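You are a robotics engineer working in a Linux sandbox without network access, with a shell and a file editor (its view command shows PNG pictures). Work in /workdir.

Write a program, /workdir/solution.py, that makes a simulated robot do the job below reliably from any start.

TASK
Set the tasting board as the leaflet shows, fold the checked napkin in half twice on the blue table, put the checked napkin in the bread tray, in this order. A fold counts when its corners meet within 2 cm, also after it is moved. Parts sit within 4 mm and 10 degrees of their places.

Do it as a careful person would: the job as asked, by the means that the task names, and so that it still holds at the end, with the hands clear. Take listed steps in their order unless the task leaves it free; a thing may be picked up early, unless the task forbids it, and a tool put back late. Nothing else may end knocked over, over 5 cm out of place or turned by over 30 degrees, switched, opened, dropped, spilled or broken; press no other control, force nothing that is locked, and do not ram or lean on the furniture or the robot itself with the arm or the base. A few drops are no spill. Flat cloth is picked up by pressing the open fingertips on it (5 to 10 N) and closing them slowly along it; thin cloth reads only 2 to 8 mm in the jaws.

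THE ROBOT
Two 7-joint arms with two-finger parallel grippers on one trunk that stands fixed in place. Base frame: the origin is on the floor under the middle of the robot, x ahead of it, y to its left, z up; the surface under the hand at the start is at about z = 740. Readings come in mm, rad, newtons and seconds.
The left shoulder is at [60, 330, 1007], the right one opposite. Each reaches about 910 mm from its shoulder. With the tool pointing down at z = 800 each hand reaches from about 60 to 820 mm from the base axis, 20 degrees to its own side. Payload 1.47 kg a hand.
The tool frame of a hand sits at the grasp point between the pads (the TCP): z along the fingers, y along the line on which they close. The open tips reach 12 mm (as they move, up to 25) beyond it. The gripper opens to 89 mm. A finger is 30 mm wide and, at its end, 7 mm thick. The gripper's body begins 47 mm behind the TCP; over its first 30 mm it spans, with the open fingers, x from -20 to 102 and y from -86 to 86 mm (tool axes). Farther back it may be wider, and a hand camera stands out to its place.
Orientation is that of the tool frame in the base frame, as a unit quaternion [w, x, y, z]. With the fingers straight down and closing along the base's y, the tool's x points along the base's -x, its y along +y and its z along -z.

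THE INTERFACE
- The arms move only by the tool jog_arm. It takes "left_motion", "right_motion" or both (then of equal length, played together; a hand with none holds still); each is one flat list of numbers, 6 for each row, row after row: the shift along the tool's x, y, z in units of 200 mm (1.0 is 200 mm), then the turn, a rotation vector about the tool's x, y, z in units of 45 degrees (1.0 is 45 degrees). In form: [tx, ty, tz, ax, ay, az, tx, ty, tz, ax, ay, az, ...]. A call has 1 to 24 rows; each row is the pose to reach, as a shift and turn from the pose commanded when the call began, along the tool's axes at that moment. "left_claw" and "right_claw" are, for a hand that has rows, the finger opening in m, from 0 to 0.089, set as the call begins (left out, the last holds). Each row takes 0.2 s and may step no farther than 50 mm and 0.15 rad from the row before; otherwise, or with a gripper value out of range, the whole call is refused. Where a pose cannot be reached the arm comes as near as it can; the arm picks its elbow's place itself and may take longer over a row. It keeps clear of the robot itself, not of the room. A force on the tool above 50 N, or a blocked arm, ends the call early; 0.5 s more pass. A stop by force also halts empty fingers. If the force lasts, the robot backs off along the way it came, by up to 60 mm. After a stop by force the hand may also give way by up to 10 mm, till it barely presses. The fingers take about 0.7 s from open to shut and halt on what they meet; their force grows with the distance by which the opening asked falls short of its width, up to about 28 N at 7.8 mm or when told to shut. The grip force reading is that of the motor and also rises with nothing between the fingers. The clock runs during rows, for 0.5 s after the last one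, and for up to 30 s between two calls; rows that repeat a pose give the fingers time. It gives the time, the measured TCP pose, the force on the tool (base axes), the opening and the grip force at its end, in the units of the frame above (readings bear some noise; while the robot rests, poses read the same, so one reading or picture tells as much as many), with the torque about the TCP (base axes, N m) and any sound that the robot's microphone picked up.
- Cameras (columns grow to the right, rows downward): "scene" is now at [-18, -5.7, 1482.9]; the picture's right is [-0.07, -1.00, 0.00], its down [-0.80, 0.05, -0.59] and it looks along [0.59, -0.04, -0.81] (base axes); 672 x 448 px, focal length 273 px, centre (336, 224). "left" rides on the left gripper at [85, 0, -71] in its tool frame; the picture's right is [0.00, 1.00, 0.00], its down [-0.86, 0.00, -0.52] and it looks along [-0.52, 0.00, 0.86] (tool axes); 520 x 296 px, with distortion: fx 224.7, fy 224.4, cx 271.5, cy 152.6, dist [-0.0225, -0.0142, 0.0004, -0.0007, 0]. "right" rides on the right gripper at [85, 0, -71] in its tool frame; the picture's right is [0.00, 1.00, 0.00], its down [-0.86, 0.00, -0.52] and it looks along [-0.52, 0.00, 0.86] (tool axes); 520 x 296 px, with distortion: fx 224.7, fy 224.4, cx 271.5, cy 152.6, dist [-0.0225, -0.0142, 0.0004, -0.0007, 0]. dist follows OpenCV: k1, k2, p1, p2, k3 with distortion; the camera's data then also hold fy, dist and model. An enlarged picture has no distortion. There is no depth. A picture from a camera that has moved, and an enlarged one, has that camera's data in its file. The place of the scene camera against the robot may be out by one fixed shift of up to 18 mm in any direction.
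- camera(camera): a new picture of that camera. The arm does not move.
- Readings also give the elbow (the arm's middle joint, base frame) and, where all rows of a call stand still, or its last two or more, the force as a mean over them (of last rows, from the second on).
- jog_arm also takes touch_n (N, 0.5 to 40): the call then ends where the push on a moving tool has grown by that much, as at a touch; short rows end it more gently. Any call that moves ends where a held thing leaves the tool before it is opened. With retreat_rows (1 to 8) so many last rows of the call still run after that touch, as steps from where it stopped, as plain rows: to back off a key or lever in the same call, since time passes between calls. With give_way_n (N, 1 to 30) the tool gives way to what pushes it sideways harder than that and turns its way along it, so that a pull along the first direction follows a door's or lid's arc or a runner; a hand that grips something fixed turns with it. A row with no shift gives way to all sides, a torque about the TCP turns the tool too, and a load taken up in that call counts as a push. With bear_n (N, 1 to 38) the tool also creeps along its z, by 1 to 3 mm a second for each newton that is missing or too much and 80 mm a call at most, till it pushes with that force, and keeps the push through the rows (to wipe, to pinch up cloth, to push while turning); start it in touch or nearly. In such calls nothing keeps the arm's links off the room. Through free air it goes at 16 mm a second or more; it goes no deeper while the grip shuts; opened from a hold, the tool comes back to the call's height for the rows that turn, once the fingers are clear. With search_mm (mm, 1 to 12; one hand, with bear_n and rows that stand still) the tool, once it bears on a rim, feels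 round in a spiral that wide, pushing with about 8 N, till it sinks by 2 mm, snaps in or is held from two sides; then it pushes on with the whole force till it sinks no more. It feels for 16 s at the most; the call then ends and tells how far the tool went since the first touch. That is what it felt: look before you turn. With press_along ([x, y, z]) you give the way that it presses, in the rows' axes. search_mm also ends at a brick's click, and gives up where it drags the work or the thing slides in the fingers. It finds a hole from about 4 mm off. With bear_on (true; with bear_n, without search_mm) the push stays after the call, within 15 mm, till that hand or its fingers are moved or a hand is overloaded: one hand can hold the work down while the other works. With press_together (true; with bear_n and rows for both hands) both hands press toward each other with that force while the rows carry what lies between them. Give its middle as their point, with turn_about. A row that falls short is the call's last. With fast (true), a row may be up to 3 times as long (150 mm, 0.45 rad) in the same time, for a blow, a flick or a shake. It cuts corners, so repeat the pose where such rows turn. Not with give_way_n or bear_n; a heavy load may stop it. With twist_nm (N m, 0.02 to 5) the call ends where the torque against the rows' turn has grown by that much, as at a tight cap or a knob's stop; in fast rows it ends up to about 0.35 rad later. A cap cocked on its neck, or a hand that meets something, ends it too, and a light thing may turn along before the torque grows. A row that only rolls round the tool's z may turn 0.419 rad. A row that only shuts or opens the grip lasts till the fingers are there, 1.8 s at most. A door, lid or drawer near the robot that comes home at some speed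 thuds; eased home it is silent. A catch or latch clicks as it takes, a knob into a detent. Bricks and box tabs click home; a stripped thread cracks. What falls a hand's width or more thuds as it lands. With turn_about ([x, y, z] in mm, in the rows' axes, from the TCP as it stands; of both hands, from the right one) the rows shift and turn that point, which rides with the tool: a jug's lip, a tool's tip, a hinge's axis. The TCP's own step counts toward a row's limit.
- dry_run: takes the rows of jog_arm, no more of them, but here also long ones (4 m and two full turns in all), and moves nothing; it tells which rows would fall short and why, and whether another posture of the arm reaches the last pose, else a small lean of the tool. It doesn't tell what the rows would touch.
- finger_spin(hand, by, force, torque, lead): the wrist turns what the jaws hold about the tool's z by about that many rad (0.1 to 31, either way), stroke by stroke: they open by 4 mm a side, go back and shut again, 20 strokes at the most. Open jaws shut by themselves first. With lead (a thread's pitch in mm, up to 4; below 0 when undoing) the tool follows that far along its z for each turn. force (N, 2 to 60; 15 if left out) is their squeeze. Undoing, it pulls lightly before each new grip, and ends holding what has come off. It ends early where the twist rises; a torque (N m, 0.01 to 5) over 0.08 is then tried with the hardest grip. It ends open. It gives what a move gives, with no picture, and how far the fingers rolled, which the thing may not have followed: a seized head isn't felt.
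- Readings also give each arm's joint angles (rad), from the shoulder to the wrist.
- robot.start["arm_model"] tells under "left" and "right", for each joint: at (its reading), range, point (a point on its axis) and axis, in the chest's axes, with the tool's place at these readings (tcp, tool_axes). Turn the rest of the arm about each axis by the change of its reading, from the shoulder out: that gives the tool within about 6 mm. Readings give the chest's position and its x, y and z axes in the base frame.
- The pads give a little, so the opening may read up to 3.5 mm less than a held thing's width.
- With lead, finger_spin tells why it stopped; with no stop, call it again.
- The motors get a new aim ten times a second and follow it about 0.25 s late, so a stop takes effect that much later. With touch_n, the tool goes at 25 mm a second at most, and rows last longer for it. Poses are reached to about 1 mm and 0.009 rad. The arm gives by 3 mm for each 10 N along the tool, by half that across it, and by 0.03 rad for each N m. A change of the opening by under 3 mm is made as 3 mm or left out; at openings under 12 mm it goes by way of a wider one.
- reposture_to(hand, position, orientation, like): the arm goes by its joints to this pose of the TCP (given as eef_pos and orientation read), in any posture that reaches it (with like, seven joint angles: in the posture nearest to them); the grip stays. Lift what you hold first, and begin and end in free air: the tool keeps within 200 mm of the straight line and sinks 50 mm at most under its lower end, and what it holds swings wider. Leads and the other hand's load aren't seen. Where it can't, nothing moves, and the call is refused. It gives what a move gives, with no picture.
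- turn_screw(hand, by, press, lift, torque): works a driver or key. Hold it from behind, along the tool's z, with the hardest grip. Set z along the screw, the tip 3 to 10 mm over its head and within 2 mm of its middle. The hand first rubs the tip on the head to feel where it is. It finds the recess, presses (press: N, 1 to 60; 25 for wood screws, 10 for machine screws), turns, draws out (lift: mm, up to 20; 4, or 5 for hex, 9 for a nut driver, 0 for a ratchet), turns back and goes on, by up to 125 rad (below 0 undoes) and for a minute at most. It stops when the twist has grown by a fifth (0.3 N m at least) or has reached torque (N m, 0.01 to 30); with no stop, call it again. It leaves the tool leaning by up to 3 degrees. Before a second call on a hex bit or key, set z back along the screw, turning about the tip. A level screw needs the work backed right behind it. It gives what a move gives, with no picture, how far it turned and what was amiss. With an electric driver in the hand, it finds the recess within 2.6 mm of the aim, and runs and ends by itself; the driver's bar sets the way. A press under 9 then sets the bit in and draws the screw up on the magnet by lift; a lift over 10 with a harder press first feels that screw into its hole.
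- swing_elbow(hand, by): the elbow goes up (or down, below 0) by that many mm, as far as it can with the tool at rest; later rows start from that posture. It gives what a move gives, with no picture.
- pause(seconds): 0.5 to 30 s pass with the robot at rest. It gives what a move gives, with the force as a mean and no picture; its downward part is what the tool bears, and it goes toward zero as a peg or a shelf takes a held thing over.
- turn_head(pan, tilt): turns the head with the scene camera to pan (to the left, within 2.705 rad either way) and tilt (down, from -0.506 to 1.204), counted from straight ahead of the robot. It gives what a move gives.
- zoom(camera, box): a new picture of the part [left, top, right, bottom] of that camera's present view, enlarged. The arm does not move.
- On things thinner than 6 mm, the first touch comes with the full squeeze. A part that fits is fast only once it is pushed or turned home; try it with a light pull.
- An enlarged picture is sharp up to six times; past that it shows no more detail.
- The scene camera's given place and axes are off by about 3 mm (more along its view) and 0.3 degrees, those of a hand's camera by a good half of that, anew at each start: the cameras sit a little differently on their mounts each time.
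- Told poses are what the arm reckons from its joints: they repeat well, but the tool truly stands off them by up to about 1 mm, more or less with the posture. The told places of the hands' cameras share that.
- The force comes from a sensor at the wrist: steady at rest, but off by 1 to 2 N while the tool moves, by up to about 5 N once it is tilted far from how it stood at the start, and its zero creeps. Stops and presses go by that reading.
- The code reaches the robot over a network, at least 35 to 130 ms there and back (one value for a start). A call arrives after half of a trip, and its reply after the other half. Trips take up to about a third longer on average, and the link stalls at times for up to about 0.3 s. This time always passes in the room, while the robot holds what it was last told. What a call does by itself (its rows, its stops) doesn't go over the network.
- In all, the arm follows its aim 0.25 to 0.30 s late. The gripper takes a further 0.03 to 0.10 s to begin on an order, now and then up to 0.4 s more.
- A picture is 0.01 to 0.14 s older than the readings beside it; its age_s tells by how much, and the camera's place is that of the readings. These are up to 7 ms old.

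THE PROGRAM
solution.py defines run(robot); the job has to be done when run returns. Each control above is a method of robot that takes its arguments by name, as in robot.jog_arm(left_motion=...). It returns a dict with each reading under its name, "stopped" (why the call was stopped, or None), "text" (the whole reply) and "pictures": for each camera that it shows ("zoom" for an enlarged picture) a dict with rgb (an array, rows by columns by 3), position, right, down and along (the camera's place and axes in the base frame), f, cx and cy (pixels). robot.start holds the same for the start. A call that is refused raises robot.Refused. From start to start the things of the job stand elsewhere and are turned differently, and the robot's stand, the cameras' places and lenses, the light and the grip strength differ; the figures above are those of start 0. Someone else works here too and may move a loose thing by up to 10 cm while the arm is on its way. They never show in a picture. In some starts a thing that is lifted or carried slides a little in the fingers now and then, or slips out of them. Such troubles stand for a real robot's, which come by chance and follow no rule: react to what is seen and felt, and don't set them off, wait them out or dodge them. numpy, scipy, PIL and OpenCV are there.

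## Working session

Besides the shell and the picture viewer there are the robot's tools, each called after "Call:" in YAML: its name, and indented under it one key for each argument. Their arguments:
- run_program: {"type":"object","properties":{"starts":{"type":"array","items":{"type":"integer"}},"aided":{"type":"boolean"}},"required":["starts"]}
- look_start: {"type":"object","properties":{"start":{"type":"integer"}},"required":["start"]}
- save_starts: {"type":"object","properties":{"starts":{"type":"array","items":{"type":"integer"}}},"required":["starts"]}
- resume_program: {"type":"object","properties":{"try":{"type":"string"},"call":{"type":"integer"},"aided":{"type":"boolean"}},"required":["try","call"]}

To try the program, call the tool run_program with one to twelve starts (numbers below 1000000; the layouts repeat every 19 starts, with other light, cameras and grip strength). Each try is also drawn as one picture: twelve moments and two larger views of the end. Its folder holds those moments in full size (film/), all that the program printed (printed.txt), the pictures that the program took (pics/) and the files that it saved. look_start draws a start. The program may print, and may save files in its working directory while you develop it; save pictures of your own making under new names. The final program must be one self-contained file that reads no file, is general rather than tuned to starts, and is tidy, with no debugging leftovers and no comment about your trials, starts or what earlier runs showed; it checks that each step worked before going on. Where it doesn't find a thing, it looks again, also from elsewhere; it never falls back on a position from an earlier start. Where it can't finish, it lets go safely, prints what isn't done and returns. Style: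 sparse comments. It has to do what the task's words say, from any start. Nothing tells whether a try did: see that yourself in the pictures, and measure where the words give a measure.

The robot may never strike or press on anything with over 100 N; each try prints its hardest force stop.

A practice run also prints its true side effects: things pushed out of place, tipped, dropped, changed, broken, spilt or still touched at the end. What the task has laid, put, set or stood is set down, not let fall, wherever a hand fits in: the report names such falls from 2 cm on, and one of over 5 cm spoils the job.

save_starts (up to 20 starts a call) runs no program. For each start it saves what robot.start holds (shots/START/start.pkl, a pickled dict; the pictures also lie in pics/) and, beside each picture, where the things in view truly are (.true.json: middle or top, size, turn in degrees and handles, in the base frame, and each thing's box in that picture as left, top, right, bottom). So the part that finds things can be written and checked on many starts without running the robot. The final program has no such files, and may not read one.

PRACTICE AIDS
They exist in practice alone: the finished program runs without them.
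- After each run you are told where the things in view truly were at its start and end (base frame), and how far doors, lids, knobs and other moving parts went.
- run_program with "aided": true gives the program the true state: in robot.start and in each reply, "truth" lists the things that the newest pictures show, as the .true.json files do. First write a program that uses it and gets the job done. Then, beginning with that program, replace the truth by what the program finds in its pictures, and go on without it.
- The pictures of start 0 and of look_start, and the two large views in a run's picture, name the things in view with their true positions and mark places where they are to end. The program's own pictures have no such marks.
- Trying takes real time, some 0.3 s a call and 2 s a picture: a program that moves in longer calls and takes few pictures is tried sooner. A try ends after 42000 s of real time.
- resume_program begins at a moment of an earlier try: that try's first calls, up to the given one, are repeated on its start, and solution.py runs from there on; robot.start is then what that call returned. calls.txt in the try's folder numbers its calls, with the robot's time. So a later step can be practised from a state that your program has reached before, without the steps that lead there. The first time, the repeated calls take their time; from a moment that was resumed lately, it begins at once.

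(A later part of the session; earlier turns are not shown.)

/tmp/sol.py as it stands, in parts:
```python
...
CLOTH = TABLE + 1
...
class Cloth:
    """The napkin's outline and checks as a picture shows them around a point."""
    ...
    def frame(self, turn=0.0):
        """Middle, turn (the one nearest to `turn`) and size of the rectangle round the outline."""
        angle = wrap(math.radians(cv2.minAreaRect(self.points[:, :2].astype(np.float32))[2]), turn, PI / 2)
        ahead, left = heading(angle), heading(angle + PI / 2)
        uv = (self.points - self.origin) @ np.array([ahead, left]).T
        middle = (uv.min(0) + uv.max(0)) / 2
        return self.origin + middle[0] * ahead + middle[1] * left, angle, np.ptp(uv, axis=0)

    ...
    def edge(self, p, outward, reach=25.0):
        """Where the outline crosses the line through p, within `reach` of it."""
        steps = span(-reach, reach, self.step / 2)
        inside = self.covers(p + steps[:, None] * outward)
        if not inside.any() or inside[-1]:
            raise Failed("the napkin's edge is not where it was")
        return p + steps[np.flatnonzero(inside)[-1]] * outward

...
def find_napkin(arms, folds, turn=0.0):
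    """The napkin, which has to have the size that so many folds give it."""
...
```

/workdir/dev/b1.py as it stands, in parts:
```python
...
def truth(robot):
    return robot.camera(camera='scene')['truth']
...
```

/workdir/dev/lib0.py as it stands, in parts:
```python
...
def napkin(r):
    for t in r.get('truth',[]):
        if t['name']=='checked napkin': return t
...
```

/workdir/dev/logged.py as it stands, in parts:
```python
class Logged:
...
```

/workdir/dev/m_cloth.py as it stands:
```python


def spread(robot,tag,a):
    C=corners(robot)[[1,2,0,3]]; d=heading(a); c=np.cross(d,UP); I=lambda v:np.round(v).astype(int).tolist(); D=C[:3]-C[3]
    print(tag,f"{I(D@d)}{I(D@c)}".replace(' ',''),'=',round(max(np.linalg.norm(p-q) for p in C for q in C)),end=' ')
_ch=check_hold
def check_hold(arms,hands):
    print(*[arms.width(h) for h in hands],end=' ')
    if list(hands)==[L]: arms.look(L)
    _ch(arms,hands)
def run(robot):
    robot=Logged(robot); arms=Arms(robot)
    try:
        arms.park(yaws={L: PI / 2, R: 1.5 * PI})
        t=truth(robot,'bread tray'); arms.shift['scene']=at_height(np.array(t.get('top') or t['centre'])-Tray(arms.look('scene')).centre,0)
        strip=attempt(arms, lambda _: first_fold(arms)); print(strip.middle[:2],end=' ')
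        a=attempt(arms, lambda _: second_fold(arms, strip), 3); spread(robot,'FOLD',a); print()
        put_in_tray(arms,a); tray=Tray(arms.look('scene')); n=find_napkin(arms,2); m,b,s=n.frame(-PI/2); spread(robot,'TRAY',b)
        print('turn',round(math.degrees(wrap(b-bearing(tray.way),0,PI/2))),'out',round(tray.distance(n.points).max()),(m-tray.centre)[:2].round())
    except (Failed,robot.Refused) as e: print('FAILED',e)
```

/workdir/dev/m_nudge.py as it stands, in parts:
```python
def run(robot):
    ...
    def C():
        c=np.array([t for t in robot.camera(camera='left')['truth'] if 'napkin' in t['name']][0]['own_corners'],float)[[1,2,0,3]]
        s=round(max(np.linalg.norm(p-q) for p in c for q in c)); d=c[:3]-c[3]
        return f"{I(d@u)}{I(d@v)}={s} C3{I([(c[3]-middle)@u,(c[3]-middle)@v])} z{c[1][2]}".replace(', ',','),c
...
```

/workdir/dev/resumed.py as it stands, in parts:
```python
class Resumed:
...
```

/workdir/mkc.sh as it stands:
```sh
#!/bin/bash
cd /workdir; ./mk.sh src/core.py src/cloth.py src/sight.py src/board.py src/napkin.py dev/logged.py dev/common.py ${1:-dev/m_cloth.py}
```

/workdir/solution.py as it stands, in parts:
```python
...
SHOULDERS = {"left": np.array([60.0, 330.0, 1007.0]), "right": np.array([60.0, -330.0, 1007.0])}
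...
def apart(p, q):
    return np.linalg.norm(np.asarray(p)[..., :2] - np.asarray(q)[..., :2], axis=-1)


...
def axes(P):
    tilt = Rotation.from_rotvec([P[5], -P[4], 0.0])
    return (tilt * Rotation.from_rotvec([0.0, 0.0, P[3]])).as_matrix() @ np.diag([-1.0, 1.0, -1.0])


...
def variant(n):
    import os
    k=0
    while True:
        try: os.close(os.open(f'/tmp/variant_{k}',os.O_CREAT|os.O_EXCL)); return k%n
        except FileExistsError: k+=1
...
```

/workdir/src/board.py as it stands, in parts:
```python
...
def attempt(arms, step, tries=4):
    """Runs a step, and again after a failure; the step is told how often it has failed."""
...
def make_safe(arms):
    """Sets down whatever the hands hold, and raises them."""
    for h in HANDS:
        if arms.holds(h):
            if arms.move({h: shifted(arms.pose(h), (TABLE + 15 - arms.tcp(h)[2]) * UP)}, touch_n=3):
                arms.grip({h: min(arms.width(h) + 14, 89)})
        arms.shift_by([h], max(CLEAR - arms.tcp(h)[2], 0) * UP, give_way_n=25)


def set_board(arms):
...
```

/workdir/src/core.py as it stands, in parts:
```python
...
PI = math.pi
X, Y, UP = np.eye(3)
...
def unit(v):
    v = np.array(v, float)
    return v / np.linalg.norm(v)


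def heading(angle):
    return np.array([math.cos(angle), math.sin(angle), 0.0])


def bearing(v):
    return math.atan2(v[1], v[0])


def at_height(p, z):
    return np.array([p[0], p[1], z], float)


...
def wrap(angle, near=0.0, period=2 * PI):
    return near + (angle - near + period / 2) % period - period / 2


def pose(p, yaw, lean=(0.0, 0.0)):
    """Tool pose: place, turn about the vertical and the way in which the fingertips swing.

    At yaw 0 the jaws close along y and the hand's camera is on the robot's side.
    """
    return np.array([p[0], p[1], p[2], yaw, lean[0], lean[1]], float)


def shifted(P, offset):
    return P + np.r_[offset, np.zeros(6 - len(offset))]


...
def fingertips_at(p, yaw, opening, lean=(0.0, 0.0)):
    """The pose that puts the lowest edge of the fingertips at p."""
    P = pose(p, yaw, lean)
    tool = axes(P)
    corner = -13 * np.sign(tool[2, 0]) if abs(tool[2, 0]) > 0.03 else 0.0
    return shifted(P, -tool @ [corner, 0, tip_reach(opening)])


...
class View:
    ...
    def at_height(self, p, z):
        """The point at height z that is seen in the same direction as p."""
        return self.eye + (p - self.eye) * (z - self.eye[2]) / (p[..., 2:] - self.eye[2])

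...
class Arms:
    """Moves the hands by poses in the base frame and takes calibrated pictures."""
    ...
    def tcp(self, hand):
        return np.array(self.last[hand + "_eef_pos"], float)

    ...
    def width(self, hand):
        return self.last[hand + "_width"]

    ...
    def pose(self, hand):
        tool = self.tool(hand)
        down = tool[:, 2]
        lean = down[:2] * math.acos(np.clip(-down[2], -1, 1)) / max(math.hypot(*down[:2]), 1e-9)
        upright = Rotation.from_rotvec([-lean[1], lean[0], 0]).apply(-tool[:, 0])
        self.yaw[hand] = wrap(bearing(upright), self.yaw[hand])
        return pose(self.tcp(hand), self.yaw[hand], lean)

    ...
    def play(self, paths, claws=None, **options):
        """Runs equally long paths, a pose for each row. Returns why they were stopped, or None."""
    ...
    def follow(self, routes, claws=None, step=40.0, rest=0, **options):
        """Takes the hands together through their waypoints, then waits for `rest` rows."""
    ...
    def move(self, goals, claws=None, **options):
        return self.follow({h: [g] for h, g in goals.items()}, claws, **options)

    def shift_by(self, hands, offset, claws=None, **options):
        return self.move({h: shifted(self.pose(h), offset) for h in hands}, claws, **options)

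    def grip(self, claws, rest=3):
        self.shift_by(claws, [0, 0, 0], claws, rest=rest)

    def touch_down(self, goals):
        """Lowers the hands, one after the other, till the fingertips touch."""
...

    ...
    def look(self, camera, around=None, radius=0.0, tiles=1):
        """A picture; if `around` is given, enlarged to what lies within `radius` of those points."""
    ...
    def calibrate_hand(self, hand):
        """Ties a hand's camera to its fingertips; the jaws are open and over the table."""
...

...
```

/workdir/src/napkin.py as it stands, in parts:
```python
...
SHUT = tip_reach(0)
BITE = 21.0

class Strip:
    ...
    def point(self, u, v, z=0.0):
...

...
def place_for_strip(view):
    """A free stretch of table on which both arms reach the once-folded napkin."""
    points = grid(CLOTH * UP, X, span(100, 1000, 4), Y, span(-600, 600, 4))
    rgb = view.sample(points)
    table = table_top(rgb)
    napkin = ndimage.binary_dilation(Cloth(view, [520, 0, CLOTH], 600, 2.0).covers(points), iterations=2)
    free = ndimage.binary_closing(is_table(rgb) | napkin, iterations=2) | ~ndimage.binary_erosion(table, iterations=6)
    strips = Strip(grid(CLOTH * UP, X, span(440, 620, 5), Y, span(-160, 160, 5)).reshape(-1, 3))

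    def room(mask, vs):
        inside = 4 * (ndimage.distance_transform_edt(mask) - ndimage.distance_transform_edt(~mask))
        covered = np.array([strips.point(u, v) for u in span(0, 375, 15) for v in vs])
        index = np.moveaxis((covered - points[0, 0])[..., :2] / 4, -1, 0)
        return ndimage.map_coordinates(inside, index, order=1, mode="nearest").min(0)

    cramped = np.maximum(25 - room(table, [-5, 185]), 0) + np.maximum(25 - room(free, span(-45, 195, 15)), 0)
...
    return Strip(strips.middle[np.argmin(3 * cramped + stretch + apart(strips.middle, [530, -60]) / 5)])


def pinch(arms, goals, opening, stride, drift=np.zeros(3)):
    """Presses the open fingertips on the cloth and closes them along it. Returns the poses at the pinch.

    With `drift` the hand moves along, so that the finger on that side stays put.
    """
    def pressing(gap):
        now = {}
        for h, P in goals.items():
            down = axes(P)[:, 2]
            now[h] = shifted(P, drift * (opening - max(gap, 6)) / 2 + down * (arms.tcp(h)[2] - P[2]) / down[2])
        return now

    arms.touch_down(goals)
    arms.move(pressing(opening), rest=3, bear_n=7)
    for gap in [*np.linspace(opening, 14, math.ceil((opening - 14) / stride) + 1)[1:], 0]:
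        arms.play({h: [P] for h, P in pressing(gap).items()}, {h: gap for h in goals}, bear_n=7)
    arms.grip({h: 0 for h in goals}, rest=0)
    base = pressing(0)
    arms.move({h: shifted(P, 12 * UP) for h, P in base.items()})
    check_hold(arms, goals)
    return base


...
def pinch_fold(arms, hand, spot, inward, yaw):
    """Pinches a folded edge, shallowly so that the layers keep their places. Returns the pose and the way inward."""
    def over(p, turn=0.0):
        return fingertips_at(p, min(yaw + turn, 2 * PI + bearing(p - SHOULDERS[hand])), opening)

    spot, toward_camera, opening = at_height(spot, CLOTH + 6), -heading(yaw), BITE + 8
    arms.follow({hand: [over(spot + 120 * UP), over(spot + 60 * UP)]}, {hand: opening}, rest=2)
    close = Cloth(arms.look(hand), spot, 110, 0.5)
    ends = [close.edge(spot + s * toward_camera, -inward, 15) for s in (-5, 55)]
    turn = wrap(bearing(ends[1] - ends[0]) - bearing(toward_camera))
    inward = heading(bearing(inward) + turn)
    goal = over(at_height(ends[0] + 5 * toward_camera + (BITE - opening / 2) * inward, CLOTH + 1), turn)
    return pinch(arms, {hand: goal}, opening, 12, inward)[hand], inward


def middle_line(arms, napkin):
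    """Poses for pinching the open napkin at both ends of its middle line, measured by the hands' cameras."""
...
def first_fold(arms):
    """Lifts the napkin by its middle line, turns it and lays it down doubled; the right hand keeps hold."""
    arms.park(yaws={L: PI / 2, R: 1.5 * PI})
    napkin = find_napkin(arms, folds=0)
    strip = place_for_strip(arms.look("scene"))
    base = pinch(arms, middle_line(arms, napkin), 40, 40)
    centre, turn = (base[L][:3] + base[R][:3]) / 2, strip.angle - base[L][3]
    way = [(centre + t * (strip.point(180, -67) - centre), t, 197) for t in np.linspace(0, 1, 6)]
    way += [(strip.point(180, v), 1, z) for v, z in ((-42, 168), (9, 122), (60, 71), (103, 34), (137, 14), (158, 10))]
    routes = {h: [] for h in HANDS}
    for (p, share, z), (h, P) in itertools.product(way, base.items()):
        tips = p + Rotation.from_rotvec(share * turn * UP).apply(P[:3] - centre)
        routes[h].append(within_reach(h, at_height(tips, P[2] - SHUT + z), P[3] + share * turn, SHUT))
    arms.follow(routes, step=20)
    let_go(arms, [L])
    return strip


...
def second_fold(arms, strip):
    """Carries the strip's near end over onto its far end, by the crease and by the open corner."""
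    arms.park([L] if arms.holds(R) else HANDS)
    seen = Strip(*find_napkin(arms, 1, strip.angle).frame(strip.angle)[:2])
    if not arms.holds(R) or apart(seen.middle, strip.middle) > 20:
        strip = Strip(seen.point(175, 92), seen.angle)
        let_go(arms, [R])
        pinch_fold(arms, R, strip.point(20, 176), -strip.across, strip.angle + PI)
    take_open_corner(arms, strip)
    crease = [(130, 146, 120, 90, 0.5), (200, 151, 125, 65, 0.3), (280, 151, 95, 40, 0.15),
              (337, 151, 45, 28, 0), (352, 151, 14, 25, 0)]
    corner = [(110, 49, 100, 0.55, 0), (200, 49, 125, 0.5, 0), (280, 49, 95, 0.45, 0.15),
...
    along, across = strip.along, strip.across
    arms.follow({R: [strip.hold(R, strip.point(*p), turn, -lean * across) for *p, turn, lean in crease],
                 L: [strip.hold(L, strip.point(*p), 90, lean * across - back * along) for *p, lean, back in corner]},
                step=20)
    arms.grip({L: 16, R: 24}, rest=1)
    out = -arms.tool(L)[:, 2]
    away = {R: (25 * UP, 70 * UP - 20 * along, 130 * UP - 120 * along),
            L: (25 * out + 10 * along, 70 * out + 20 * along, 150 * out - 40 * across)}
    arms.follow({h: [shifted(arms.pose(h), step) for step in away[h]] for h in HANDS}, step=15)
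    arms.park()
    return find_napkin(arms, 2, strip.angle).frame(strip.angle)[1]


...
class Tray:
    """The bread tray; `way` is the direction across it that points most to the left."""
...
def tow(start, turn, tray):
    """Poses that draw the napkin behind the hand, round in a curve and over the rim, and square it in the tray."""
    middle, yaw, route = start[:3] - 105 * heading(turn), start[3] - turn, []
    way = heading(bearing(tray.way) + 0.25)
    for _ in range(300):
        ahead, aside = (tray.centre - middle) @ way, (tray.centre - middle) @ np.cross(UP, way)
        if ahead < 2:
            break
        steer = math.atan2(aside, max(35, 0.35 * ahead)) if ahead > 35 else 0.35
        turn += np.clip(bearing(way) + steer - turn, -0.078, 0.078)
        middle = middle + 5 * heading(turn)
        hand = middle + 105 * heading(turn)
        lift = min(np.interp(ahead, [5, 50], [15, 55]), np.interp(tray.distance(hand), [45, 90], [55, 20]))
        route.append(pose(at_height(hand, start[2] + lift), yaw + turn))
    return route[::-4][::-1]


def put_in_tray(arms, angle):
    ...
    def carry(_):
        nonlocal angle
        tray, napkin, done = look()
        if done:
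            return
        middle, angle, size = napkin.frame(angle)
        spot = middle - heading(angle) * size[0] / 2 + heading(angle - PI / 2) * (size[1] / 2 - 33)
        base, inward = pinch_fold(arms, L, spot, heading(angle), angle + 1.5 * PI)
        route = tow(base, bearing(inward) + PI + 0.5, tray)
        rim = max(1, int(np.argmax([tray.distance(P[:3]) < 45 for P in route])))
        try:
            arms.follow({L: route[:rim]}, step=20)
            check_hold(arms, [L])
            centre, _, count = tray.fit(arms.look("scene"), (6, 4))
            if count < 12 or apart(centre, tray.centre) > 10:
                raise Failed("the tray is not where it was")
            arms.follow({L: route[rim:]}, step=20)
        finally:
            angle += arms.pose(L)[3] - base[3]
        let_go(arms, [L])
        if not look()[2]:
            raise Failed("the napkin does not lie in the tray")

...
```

View /workdir/pics/m.png

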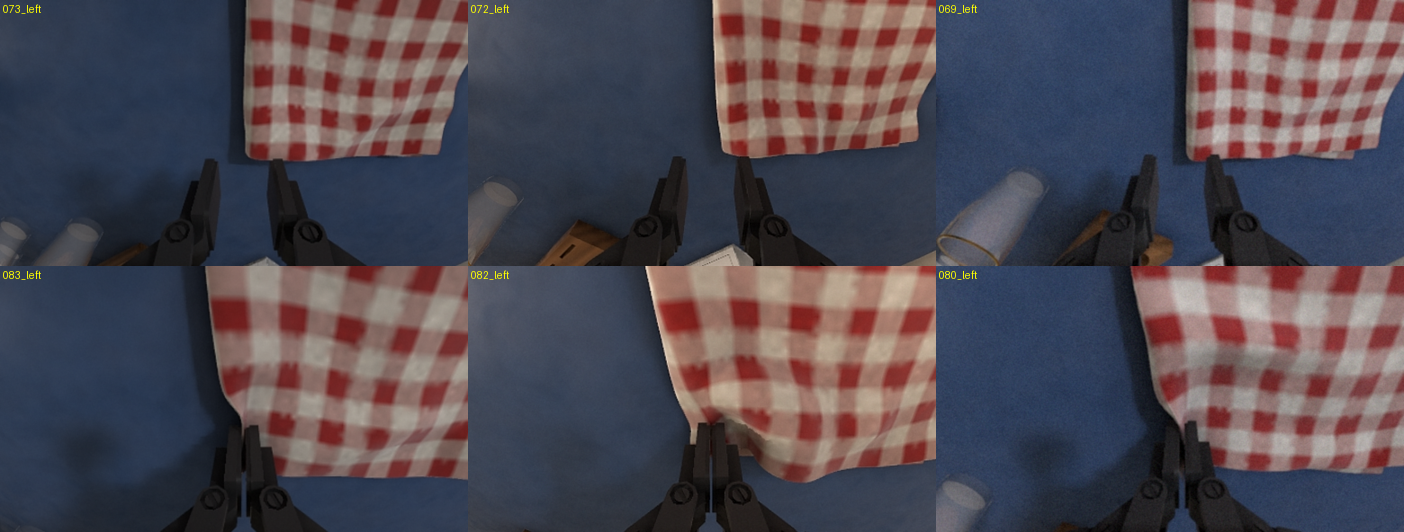

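```bash
cd /workdir && cat > dev/m_scan.py <<'EOF'


def pinch3(arms,P,w,inward,F,step,lead):
    def at(d): return shifted(P,d*inward+(arms.tcp(L)[2]-P[2])*UP)
    arms.touch_down({L:P}); arms.move({L:at(0)},rest=2,bear_n=F)
    if lead: arms.play({L:[at(lead)]},bear_n=F)
    for g in np.linspace(w,3,math.ceil((w-3)/step)+1)[1:]:
        d=(w-g)/2+lead*(g>3)
        arms.play({L:[at(d)]},{L:g if g>3 else 0},bear_n=F)
    arms.grip({L:0},rest=0); base=at(d); arms.move({L:shifted(base,12*UP)}); return base
def run(robot):
    r=Logged(Resumed(robot)); arms=Arms(r); I=lambda v:str(np.round(v).astype(int).tolist()).replace(' ','')
    t=truth(r,'bread tray'); arms.shift['scene']=at_height(np.array(t.get('top') or t['centre'])-Tray(arms.look('scene')).centre,0)
    middle, a, size = find_napkin(arms, 2, PI/4).frame(PI/4); inward,left=heading(a),heading(a+PI/2)
    O = at_height(middle - inward * size[0] / 2-left*size[1]/2, CLOTH + 6)
    def C(): 
        c=np.array([t for t in robot.camera(camera='left')['truth'] if 'napkin' in t['name']][0]['own_corners'],float)[[1,2,0,3]]
        c=c[:3]-c[3]; return np.r_[c@inward,-c[:2]@left]
    yaw=lambda: wrap(bearing(inward) + 1.5 * PI,1.75*PI)
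    arms.move({L: pose(O+30*left + (SHUT + 120) * UP, yaw())}, {L: 89}, rest=1); arms.calibrate_hand(L)
    c0=C(); print(I(c0))
    for bite,off,F,step,lead,lean in SCAN:
        w=bite+9
        arms.move({L: pose(O+30*left + (SHUT + 70) * UP, yaw())}, {L: w}, rest=2)
        close = Cloth(arms.look(L), O, 110, 0.5)
        ends = [close.edge(O + s * left, -inward,35) for s in (25, 85)]
        left=unit(ends[1] - ends[0]); inward = np.cross(left, UP)
        O=close.edge(ends[0]+35*inward-25*left,-left,25)-35*inward
        goal = fingertips_at(at_height(O,CLOTH+1) + (bite - w/2) * inward+off*left, yaw(), w, lean*inward[:2])
        base = pinch3(arms, goal, w, inward, F,step,lead)
        c1=C(); wd=arms.width(L)
        arms.follow({L:[shifted(base,20*UP-6*inward),shifted(base,50*UP-6*inward),shifted(base,15*UP-12*inward-4*left)]},step=15)
        wd2=arms.width(L); arms.grip({L:24},rest=2); arms.shift_by([L],60*UP); c2=C()
        print(bite,off,F,step,lead,lean,'|',round(base[2]-765,1),wd,wd2,I(c1-c0),I(c2-c0)); c0=c2
        O=O-5*inward
SCAN=[(21,33,7,4,2,0),(26,33,7,4,2,0),(31,33,7,4,2,0),(21,33,3,4,2,0.1),(26,33,3,4,2,0.1),(31,33,3,4,2,0.1),(21,15,7,4,2,0),(26,15,7,4,2,0),(31,15,7,4,2,0),(26,15,3,4,2,0.1),(36,15,7,4,2,0),(36,33,7,4,2,0)]
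EOF
./mkc.sh dev/m_scan.py
```

```text
(no output)
```

Call:
resume_program:
  try: "097_start13"
  call: 56
  aided: true

```text
start 13: the program crashed; ended at 218 s after 119 calls; force stops 0; side effects: none; picture: runs/098_start13/film.png
truly, at the start (base frame, mm): beer tasting board middle [720.0, -357.0, 751.0], turned 90.0 degrees; tasting glass middle [601.0, -241.0, 784.0], turned 94.0 degrees; wheat beer card middle [420.0, -308.0, 770.0], turned -90.0 degrees; tasting glass middle [556.0, -419.0, 784.0], turned 150.0 degrees; pale beer card middle [420.0, -175.0, 770.0], turned -90.0 degrees; tasting glass middle [369.0, -139.0, 784.0], turned 109.0 degrees; amber beer card middle [420.0, -374.0, 770.0], turned -90.0 degrees; tasting glass middle [541.0, -335.0, 784.0], turned 166.0 degrees; hoppy beer card middle [420.0, -242.0, 770.0], turned -90.0 degrees; checked napkin middle [585.0, 50.0, 740.0], its own corners [[402.0, 240.0, 741.0], [399.0, -123.0, 741.0], [759.0, -133.0, 741.0], [762.0, 230.0, 741.0]], 100% lying open; blue table top [695.0, 70.0, 740.0], turned -90.0 degrees; bread tray top [612.0, 435.0, 745.0], turned -103.0 degrees
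truly, at the end (base frame, mm): beer tasting board middle [720.0, -357.0, 751.0], turned 90.0 degrees; tasting glass middle [601.0, -241.0, 784.0], turned 94.0 degrees; wheat beer card middle [420.0, -308.0, 770.0], turned -90.0 degrees; tasting glass middle [556.0, -419.0, 784.0], turned 150.0 degrees; pale beer card middle [420.0, -175.0, 770.0], turned -90.0 degrees; tasting glass middle [369.0, -139.0, 784.0], turned 109.0 degrees; amber beer card middle [420.0, -374.0, 770.0], turned -90.0 degrees; tasting glass middle [541.0, -335.0, 784.0], turned 166.0 degrees; hoppy beer card middle [420.0, -242.0, 770.0], turned -90.0 degrees; checked napkin middle [614.0, 59.0, 744.0], its own corners [[570.0, 181.0, 742.0], [582.0, 177.0, 743.0], [577.0, 168.0, 748.0], [570.0, 169.0, 741.0]], 26% lying open; blue table top [695.0, 70.0, 740.0], turned -90.0 degrees; bread tray top [612.0, 435.0, 745.0], turned -103.0 degrees; leaflet middle [901.0, -295.0, 873.0], turned -87.0 degrees
[11,9,11,5,0]
21 33 7 4 2 0 | 2.3 2.0 2.0 [0,-3,0,0,3] [-1,-3,-1,1,4]
26 33 7 4 2 0 | 2.6 2.0 2.0 [2,-2,1,0,4] [2,-1,1,2,4]
31 33 7 4 2 0 | 3.0 2.3 2.3 [0,0,1,0,1] [0,-1,-1,-1,1]
21 33 3 4 2 0.1 | 2.9 11.3 11.3 [-1,-1,2,3,0] [-1,-1,2,3,-1]
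26 33 3 4 2 0.1 | 3.4 10.1 10.1 [1,0,0,-2,0] [0,-1,-1,0,-1]
Traceback (most recent call last):
  File "solution.py", line 1586, in run
    base = pinch3(arms, goal, w, inward, F,step,lead)
  File "solution.py", line 1561, in pinch3
    arms.touch_down({L:P}); arms.move({L:at(0)},rest=2,bear_n=F)
    ~~~~~~~~~~~~~~~^^^^^^^
  File "solution.py", line 311, in touch_down
    self.move({h: shifted(P, 11 * UP) for h, P in goals.items()})
    ~~~~~~~~~^^^^^^^^^^^^^^^^^^^^^^^^^^^^^^^^^^^^^^^^^^^^^^^^^^^^
  File "solution.py", line 301, in move
    return self.follow({h: [g] for h, g in goals.items()}, claws, **options)
           ~~~~~~~~~~~^^^^^^^^^^^^^^^^^^^^^^^^^^^^^^^^^^^^^^^^^^^^^^^^^^^^^^
  File "solution.py", line 298, in follow
    return self.play({h: p + p[-1:] * rest for h, p in paths.items()}, claws, **options)
           ~~~~~~~~~^^^^^^^^^^^^^^^^^^^^^^^^^^^^^^^^^^^^^^^^^^^^^^^^^^^^^^^^^^^^^^^^^^^^
  File "solution.py", line 280, in play
    raise Failed(f"the {h} arm does not reach {goal[:3].round()}")
<run_path>.Failed: the left arm does not reach [645. -32. 777.]
```

Call:
resume_program:
  try: "097_start3"
  call: 57
  aided: true

```text
start 3: the program crashed; ended at 170 s after 78 calls; force stops 0; side effects: none; picture: runs/099_start3/film.png
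truly, at the start (base frame, mm): beer tasting board middle [560.0, -363.0, 751.0], turned 84.0 degrees; tasting glass middle [421.0, -231.0, 784.0], turned -117.0 degrees; wheat beer card middle [320.0, -408.0, 770.0], turned -90.0 degrees; tasting glass middle [411.0, -433.0, 784.0], turned 49.0 degrees; pale beer card middle [320.0, -276.0, 770.0], turned -90.0 degrees; tasting glass middle [495.0, -581.0, 784.0], turned -148.0 degrees; amber beer card middle [320.0, -474.0, 770.0], turned -90.0 degrees; tasting glass middle [243.0, -188.0, 784.0], turned 128.0 degrees; hoppy beer card middle [320.0, -342.0, 770.0], turned -90.0 degrees; checked napkin middle [515.0, -3.0, 740.0], its own corners [[330.0, 184.0, 741.0], [331.0, -179.0, 741.0], [691.0, -184.0, 741.0], [690.0, 179.0, 741.0]], 100% lying open; blue table top [595.0, -30.0, 740.0], turned -90.0 degrees; bread tray top [434.0, 385.0, 745.0], turned -77.0 degrees; bread tray middle [434.0, 385.0, 755.0], turned -77.0 degrees; leaflet middle [802.0, -252.0, 873.0], turned -92.0 degrees
truly, at the end (base frame, mm): beer tasting board middle [560.0, -363.0, 751.0], turned 84.0 degrees; tasting glass middle [421.0, -231.0, 784.0], turned -117.0 degrees; wheat beer card middle [320.0, -408.0, 770.0], turned -90.0 degrees; tasting glass middle [411.0, -433.0, 784.0], turned 49.0 degrees; pale beer card middle [320.0, -276.0, 770.0], turned -90.0 degrees; tasting glass middle [495.0, -581.0, 784.0], turned -148.0 degrees; amber beer card middle [320.0, -474.0, 770.0], turned -90.0 degrees; tasting glass middle [243.0, -188.0, 784.0], turned 128.0 degrees; hoppy beer card middle [320.0, -342.0, 770.0], turned -90.0 degrees; checked napkin middle [612.0, 15.0, 744.0], its own corners [[568.0, 132.0, 742.0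], [576.0, 130.0, 743.0], [560.0, 125.0, 748.0], [567.0, 121.0, 741.0]], 26% lying open; blue table top [595.0, -30.0, 740.0], turned -90.0 degrees; bread tray top [434.0, 385.0, 745.0], turned -77.0 degrees; leaflet middle [802.0, -252.0, 873.0], turned -92.0 degrees
[13,10,11,5,-1]
21 33 7 4 2 0 | 3.2 2.2 2.2 [-2,-2,-1,0,-1] [-2,-2,0,1,1]
26 33 7 4 2 0 | 2.5 2.9 2.9 [0,-7,0,-1,-1] [1,-9,0,-2,-3]
31 33 7 4 2 0 | 2.5 3.2 3.2 [-1,3,1,1,-1] [0,2,0,1,-4]
Traceback (most recent call last):
  File "solution.py", line 1586, in run
    base = pinch3(arms, goal, w, inward, F,step,lead)
  File "solution.py", line 1561, in pinch3
    arms.touch_down({L:P}); arms.move({L:at(0)},rest=2,bear_n=F)
    ~~~~~~~~~~~~~~~^^^^^^^
  File "solution.py", line 311, in touch_down
    self.move({h: shifted(P, 11 * UP) for h, P in goals.items()})
    ~~~~~~~~~^^^^^^^^^^^^^^^^^^^^^^^^^^^^^^^^^^^^^^^^^^^^^^^^^^^^
  File "solution.py", line 301, in move
    return self.follow({h: [g] for h, g in goals.items()}, claws, **options)
           ~~~~~~~~~~~^^^^^^^^^^^^^^^^^^^^^^^^^^^^^^^^^^^^^^^^^^^^^^^^^^^^^^
  File "solution.py", line 298, in follow
    return self.play({h: p + p[-1:] * rest for h, p in paths.items()}, claws, **options)
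           ~~~~~~~~~^^^^^^^^^^^^^^^^^^^^^^^^^^^^^^^^^^^^^^^^^^^^^^^^^^^^^^^^^^^^^^^^^^^^
  File "solution.py", line 280, in play
    raise Failed(f"the {h} arm does not reach {goal[:3].round()}")
<run_path>.Failed: the left arm does not reach [629. -74. 778.]
```

```bash
cd /workdir; python3 - <<'EOF'
s=open('dev/m_scan.py').read()
s=s.replace("shifted(base,15*UP-12*inward-4*left)]","shifted(base,15*UP-(bite+2)*inward)]").replace("O=O-5*inward","O=O-8*inward")
s=s[:s.index('SCAN=[')]+"SCAN=[(31,33,7,4,2,0),(34,33,7,4,2,0),(31,33,7,4,2,0.08),(31,20,7,4,2,0),(37,33,7,4,2,0),(31,33,4,4,2,0.08),(34,20,7,4,2,0.08),(28,33,7,4,2,0.08),(31,45,7,4,2,0.08),(31,33,7,4,4,0)]\n"
open('dev/m_scan.py','w').write(s)
EOF
./mkc.sh dev/m_scan.py
```

```text
(no output)
```

Call:
resume_program:
  try: "097_start12"
  call: 56
  aided: true

```text
start 12: the program ran to its end; ended at 342 s after 241 calls; force stops 0; side effects: none; picture: runs/100_start12/film.png
truly, at the start (base frame, mm): beer tasting board middle [602.0, -334.0, 751.0], turned 88.0 degrees; tasting glass middle [427.0, -155.0, 784.0], turned 2.0 degrees; wheat beer card middle [320.0, -308.0, 770.0], turned -90.0 degrees; tasting glass middle [471.0, -327.0, 784.0], turned 115.0 degrees; pale beer card middle [320.0, -176.0, 770.0], turned -90.0 degrees; tasting glass middle [422.0, -235.0, 784.0], turned -71.0 degrees; amber beer card middle [320.0, -374.0, 770.0], turned -90.0 degrees; tasting glass middle [437.0, -491.0, 784.0], turned 147.0 degrees; hoppy beer card middle [320.0, -242.0, 770.0], turned -90.0 degrees; checked napkin middle [449.0, 94.0, 740.0], its own corners [[266.0, 283.0, 741.0], [263.0, -79.0, 741.0], [623.0, -89.0, 741.0], [626.0, 274.0, 741.0]], 100% lying open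; blue table top [595.0, 70.0, 740.0], turned -90.0 degrees; bread tray top [488.0, 428.0, 745.0], turned -92.0 degrees
truly, at the end (base frame, mm): beer tasting board middle [602.0, -334.0, 751.0], turned 88.0 degrees; tasting glass middle [444.0, -177.0, 784.0], turned 7.0 degrees; wheat beer card middle [320.0, -308.0, 770.0], turned -90.0 degrees; tasting glass middle [471.0, -327.0, 784.0], turned 115.0 degrees; pale beer card middle [320.0, -176.0, 770.0], turned -90.0 degrees; tasting glass middle [422.0, -235.0, 784.0], turned -71.0 degrees; amber beer card middle [320.0, -374.0, 770.0], turned -90.0 degrees; tasting glass middle [437.0, -491.0, 784.0], turned 147.0 degrees; hoppy beer card middle [320.0, -242.0, 770.0], turned -90.0 degrees; checked napkin middle [378.0, -104.0, 746.0], its own corners [[400.0, 22.0, 742.0], [406.0, 12.0, 743.0], [396.0, 15.0, 746.0], [394.0, 12.0, 741.0]], 25% lying open; blue table top [595.0, 70.0, 740.0], turned -90.0 degrees; leaflet middle [810.0, -239.0, 873.0], turned -92.0 degrees
[12,8,11,7,-3]
31 33 7 4 2 0 | 2.7 5.6 5.6 [1,0,-1,0,3] [0,0,0,0,3]
34 33 7 4 2 0 | 1.9 3.6 3.6 [1,0,0,-1,0] [0,-1,1,1,0]
31 33 7 4 2 0.08 | 1.5 4.8 4.8 [0,-2,-1,0,1] [-1,-2,0,1,0]
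31 20 7 4 2 0 | 2.2 4.0 3.6 [1,1,0,-1,-1] [0,0,0,0,0]
37 33 7 4 2 0 | 1.8 3.2 3.2 [1,1,-1,-2,-1] [0,0,0,0,0]
31 33 4 4 2 0.08 | 1.6 3.2 3.2 [0,0,-1,0,0] [-1,-1,0,0,-2]
34 20 7 4 2 0.08 | 21.4 2.0 2.0 [2,1,0,0,0] [-1,0,0,1,0]
28 33 7 4 2 0.08 | 1.4 3.2 3.2 [0,0,0,0,0] [1,0,1,-1,0]
31 45 7 4 2 0.08 | 1.5 3.2 3.2 [0,0,-1,-1,0] [0,0,0,0,0]
31 33 7 4 4 0 | 2.1 3.2 3.2 [0,0,-1,0,0] [-1,0,-1,-1,0]
```

Call:
resume_program:
  try: "097_start9"
  call: 56
  aided: true

```text
start 9: the program ran to its end; ended at 346 s after 241 calls; force stops 0; side effects: none; picture: runs/101_start9/film.png
truly, at the start (base frame, mm): beer tasting board middle [585.0, -340.0, 751.0], turned 85.0 degrees; tasting glass middle [462.0, -175.0, 784.0], turned 168.0 degrees; wheat beer card middle [270.0, -308.0, 770.0], turned -90.0 degrees; tasting glass middle [337.0, -490.0, 784.0], turned -4.0 degrees; pale beer card middle [270.0, -176.0, 770.0], turned -90.0 degrees; tasting glass middle [335.0, -360.0, 784.0], turned 42.0 degrees; amber beer card middle [270.0, -374.0, 770.0], turned -90.0 degrees; tasting glass middle [440.0, -444.0, 784.0], turned 89.0 degrees; hoppy beer card middle [270.0, -242.0, 770.0], turned -90.0 degrees; checked napkin middle [441.0, 81.0, 740.0], its own corners [[286.0, 294.0, 741.0], [233.0, -65.0, 741.0], [588.0, -124.0, 741.0], [641.0, 235.0, 741.0]], 100% lying open; blue table top [545.0, 70.0, 740.0], turned -90.0 degrees; bread tray top [476.0, 452.0, 745.0], turned -82.0 degrees; leaflet middle [770.0, -222.0, 873.0], turned -89.0 degrees
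truly, at the end (base frame, mm): beer tasting board middle [585.0, -340.0, 751.0], turned 85.0 degrees; tasting glass middle [471.0, -185.0, 784.0], turned 167.0 degrees; wheat beer card middle [270.0, -308.0, 770.0], turned -90.0 degrees; tasting glass middle [337.0, -490.0, 784.0], turned -4.0 degrees; pale beer card middle [270.0, -176.0, 770.0], turned -90.0 degrees; tasting glass middle [335.0, -360.0, 784.0], turned 42.0 degrees; amber beer card middle [270.0, -374.0, 770.0], turned -90.0 degrees; tasting glass middle [440.0, -444.0, 784.0], turned 89.0 degrees; hoppy beer card middle [270.0, -242.0, 770.0], turned -90.0 degrees; checked napkin middle [390.0, -118.0, 744.0], its own corners [[418.0, 9.0, 742.0], [427.0, -5.0, 743.0], [404.0, -1.0, 746.0], [410.0, -1.0, 741.0]], 26% lying open; leaflet middle [770.0, -222.0, 873.0], turned -89.0 degrees
[12,8,11,10,1]
31 33 7 4 2 0 | 1.7 3.3 3.3 [1,-1,-1,3,8] [-1,-3,0,5,10]
34 33 7 4 2 0 | 1.8 3.0 3.0 [1,0,-1,-3,-1] [-1,-2,0,-1,-1]
31 33 7 4 2 0.08 | 1.3 10.4 10.4 [1,-2,-1,-1,-2] [0,-6,-1,0,-4]
31 20 7 4 2 0 | 1.5 2.2 2.2 [0,1,1,0,-2] [-1,1,1,1,-2]
37 33 7 4 2 0 | 2.0 3.0 3.0 [0,1,0,0,-2] [-1,0,1,0,-4]
31 33 4 4 2 0.08 | 1.7 9.2 9.2 [1,-1,-1,0,0] [0,-1,0,0,-1]
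34 20 7 4 2 0.08 | 20.1 2.2 2.2 [0,1,0,0,-1] [-2,0,-1,1,-1]
28 33 7 4 2 0.08 | 1.1 4.4 3.3 [3,0,1,-2,1] [2,0,1,-1,1]
31 45 7 4 2 0.08 | 1.2 3.3 3.3 [1,-1,1,-1,-1] [-1,-1,0,-1,-1]
31 33 7 4 4 0 | 1.5 3.3 3.3 [2,1,1,-1,-1] [2,1,1,-1,-1]
```

```bash
cd /workdir; python3 - <<'EOF'
s=open('src/napkin.py').read()
a=s.index('def pinch('); b=s.index('def check_hold')
s=s[:a]+'''def pinch(arms, goals, gaps, drift=np.zeros(3)):
    """Presses the open fingertips on the cloth and closes them along it, gap by gap. Returns the poses at the pinch.

    With `drift` the hand moves along, a step ahead of the jaws, so that the finger on that side stays put.
    """
    def pressing(way):
        now = {}
        for h, P in goals.items():
            down = axes(P)[:, 2]
            now[h] = shifted(P, drift * way + down * (arms.tcp(h)[2] - P[2]) / down[2])
        return now

    arms.touch_down(goals)
    arms.move(pressing(0), rest=3, bear_n=7)
    for gap in gaps:
        way = (gaps[0] - max(gap - 4, 3)) / 2
        arms.play({h: [P] for h, P in pressing(way).items()}, {h: gap for h in goals}, bear_n=7)
    arms.grip({h: 0 for h in goals}, rest=0)
    base = pressing(way)
    arms.move({h: shifted(P, 12 * UP) for h, P in base.items()})
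    check_hold(arms, goals)
    return base


'''+s[b:]
s=s.replace("BITE = 21.0","BITE = 33.0\nSIDE = 60.0").replace("BITE + 8","BITE + 9")
s=s.replace("pinch(arms, {hand: goal}, opening, 12, inward)","pinch(arms, {hand: goal}, [*np.arange(opening, 5, -4), 0], inward)")
s=s.replace("pinch(arms, middle_line(arms, napkin), 40, 40)","pinch(arms, middle_line(arms, napkin), [40, 14, 0])")
s=s.replace("""(280, 151, 95, 40, 0.15),
              (337, 151, 45, 28, 0), (352, 151, 14, 25, 0)]""","""(280, 149, 95, 40, 0.15),
              (337, 147, 45, 28, 0), (352, 147, 14, 25, 0)]""")
s=s.replace("""(280, 49, 95, 0.45, 0.15),
              (331, 49, 45, 0.45, 0.25), (346, 49, 18, 0.45, 0.25)]""","""(280, 47, 95, 0.45, 0.15),
              (330, 45, 45, 0.45, 0.25), (345, 45, 18, 0.45, 0.25)]""")
s=s.replace("""    stretch = np.maximum(apart(strips.point(352, 151), SHOULDERS[R]) - 760, 0)
""","""    stretch = sum(np.maximum(apart(strips.point(u, 150), SHOULDERS[h]) - reach, 0)
                  for h, u, reach in ((R, 352, 760), (L, 210, 645), (L, 210, 660)))
""").replace("[530, -60]","[520, -20]")
s=s.replace("""    middle, yaw, route = start[:3] - 105 * heading(turn), start[3] - turn, []
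    way = heading(bearing(tray.way) + 0.25)
""","""    trail, slant = math.hypot(73, SIDE), math.atan2(SIDE, 73)
    turn += 0.8 * slant
    middle, yaw, route = start[:3] - trail * heading(turn), start[3] - turn, []
    way = heading(bearing(tray.way) + 0.4 * slant)
""").replace("else 0.35\n","else 0.65 * slant\n").replace("middle + 105 * heading","middle + trail * heading").replace("+ PI + 0.5, tray)","+ PI, tray)")
s=s.replace("heading(angle - PI / 2) * (size[1] / 2 - 33)","heading(angle - PI / 2) * (size[1] / 2 - 93 + SIDE)")
open('src/napkin.py','w').write(s)
s=open('src/board.py').read()
s=s.replace("""                arms.grip({h: min(arms.width(h) + 14, 89)})
""","""                arms.grip({h: min(arms.width(h) + 14, 89)})
        elif not arms.asked[h]:
            arms.grip({h: 24})
""")
open('src/board.py','w').write(s)
s=open('dev/m_cloth.py').read()
s=s.replace("    if list(hands)==[L]: arms.look(L)","    if list(hands)==[L]: arms.look(L); spread(arms.robot,'',arms.pose(L)[3]+PI/2)")
s=s.replace("        strip=attempt(","        global SIDE; SIDE=(58,40)[variant(2)]; print('SIDE',SIDE)\n        strip=attempt(")
open('dev/m_cloth.py','w').write(s)
EOF
rm -f /tmp/variant_*; ./mkc.sh; python3 -m py_compile solution.py && echo ok
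```

```text
ok
```

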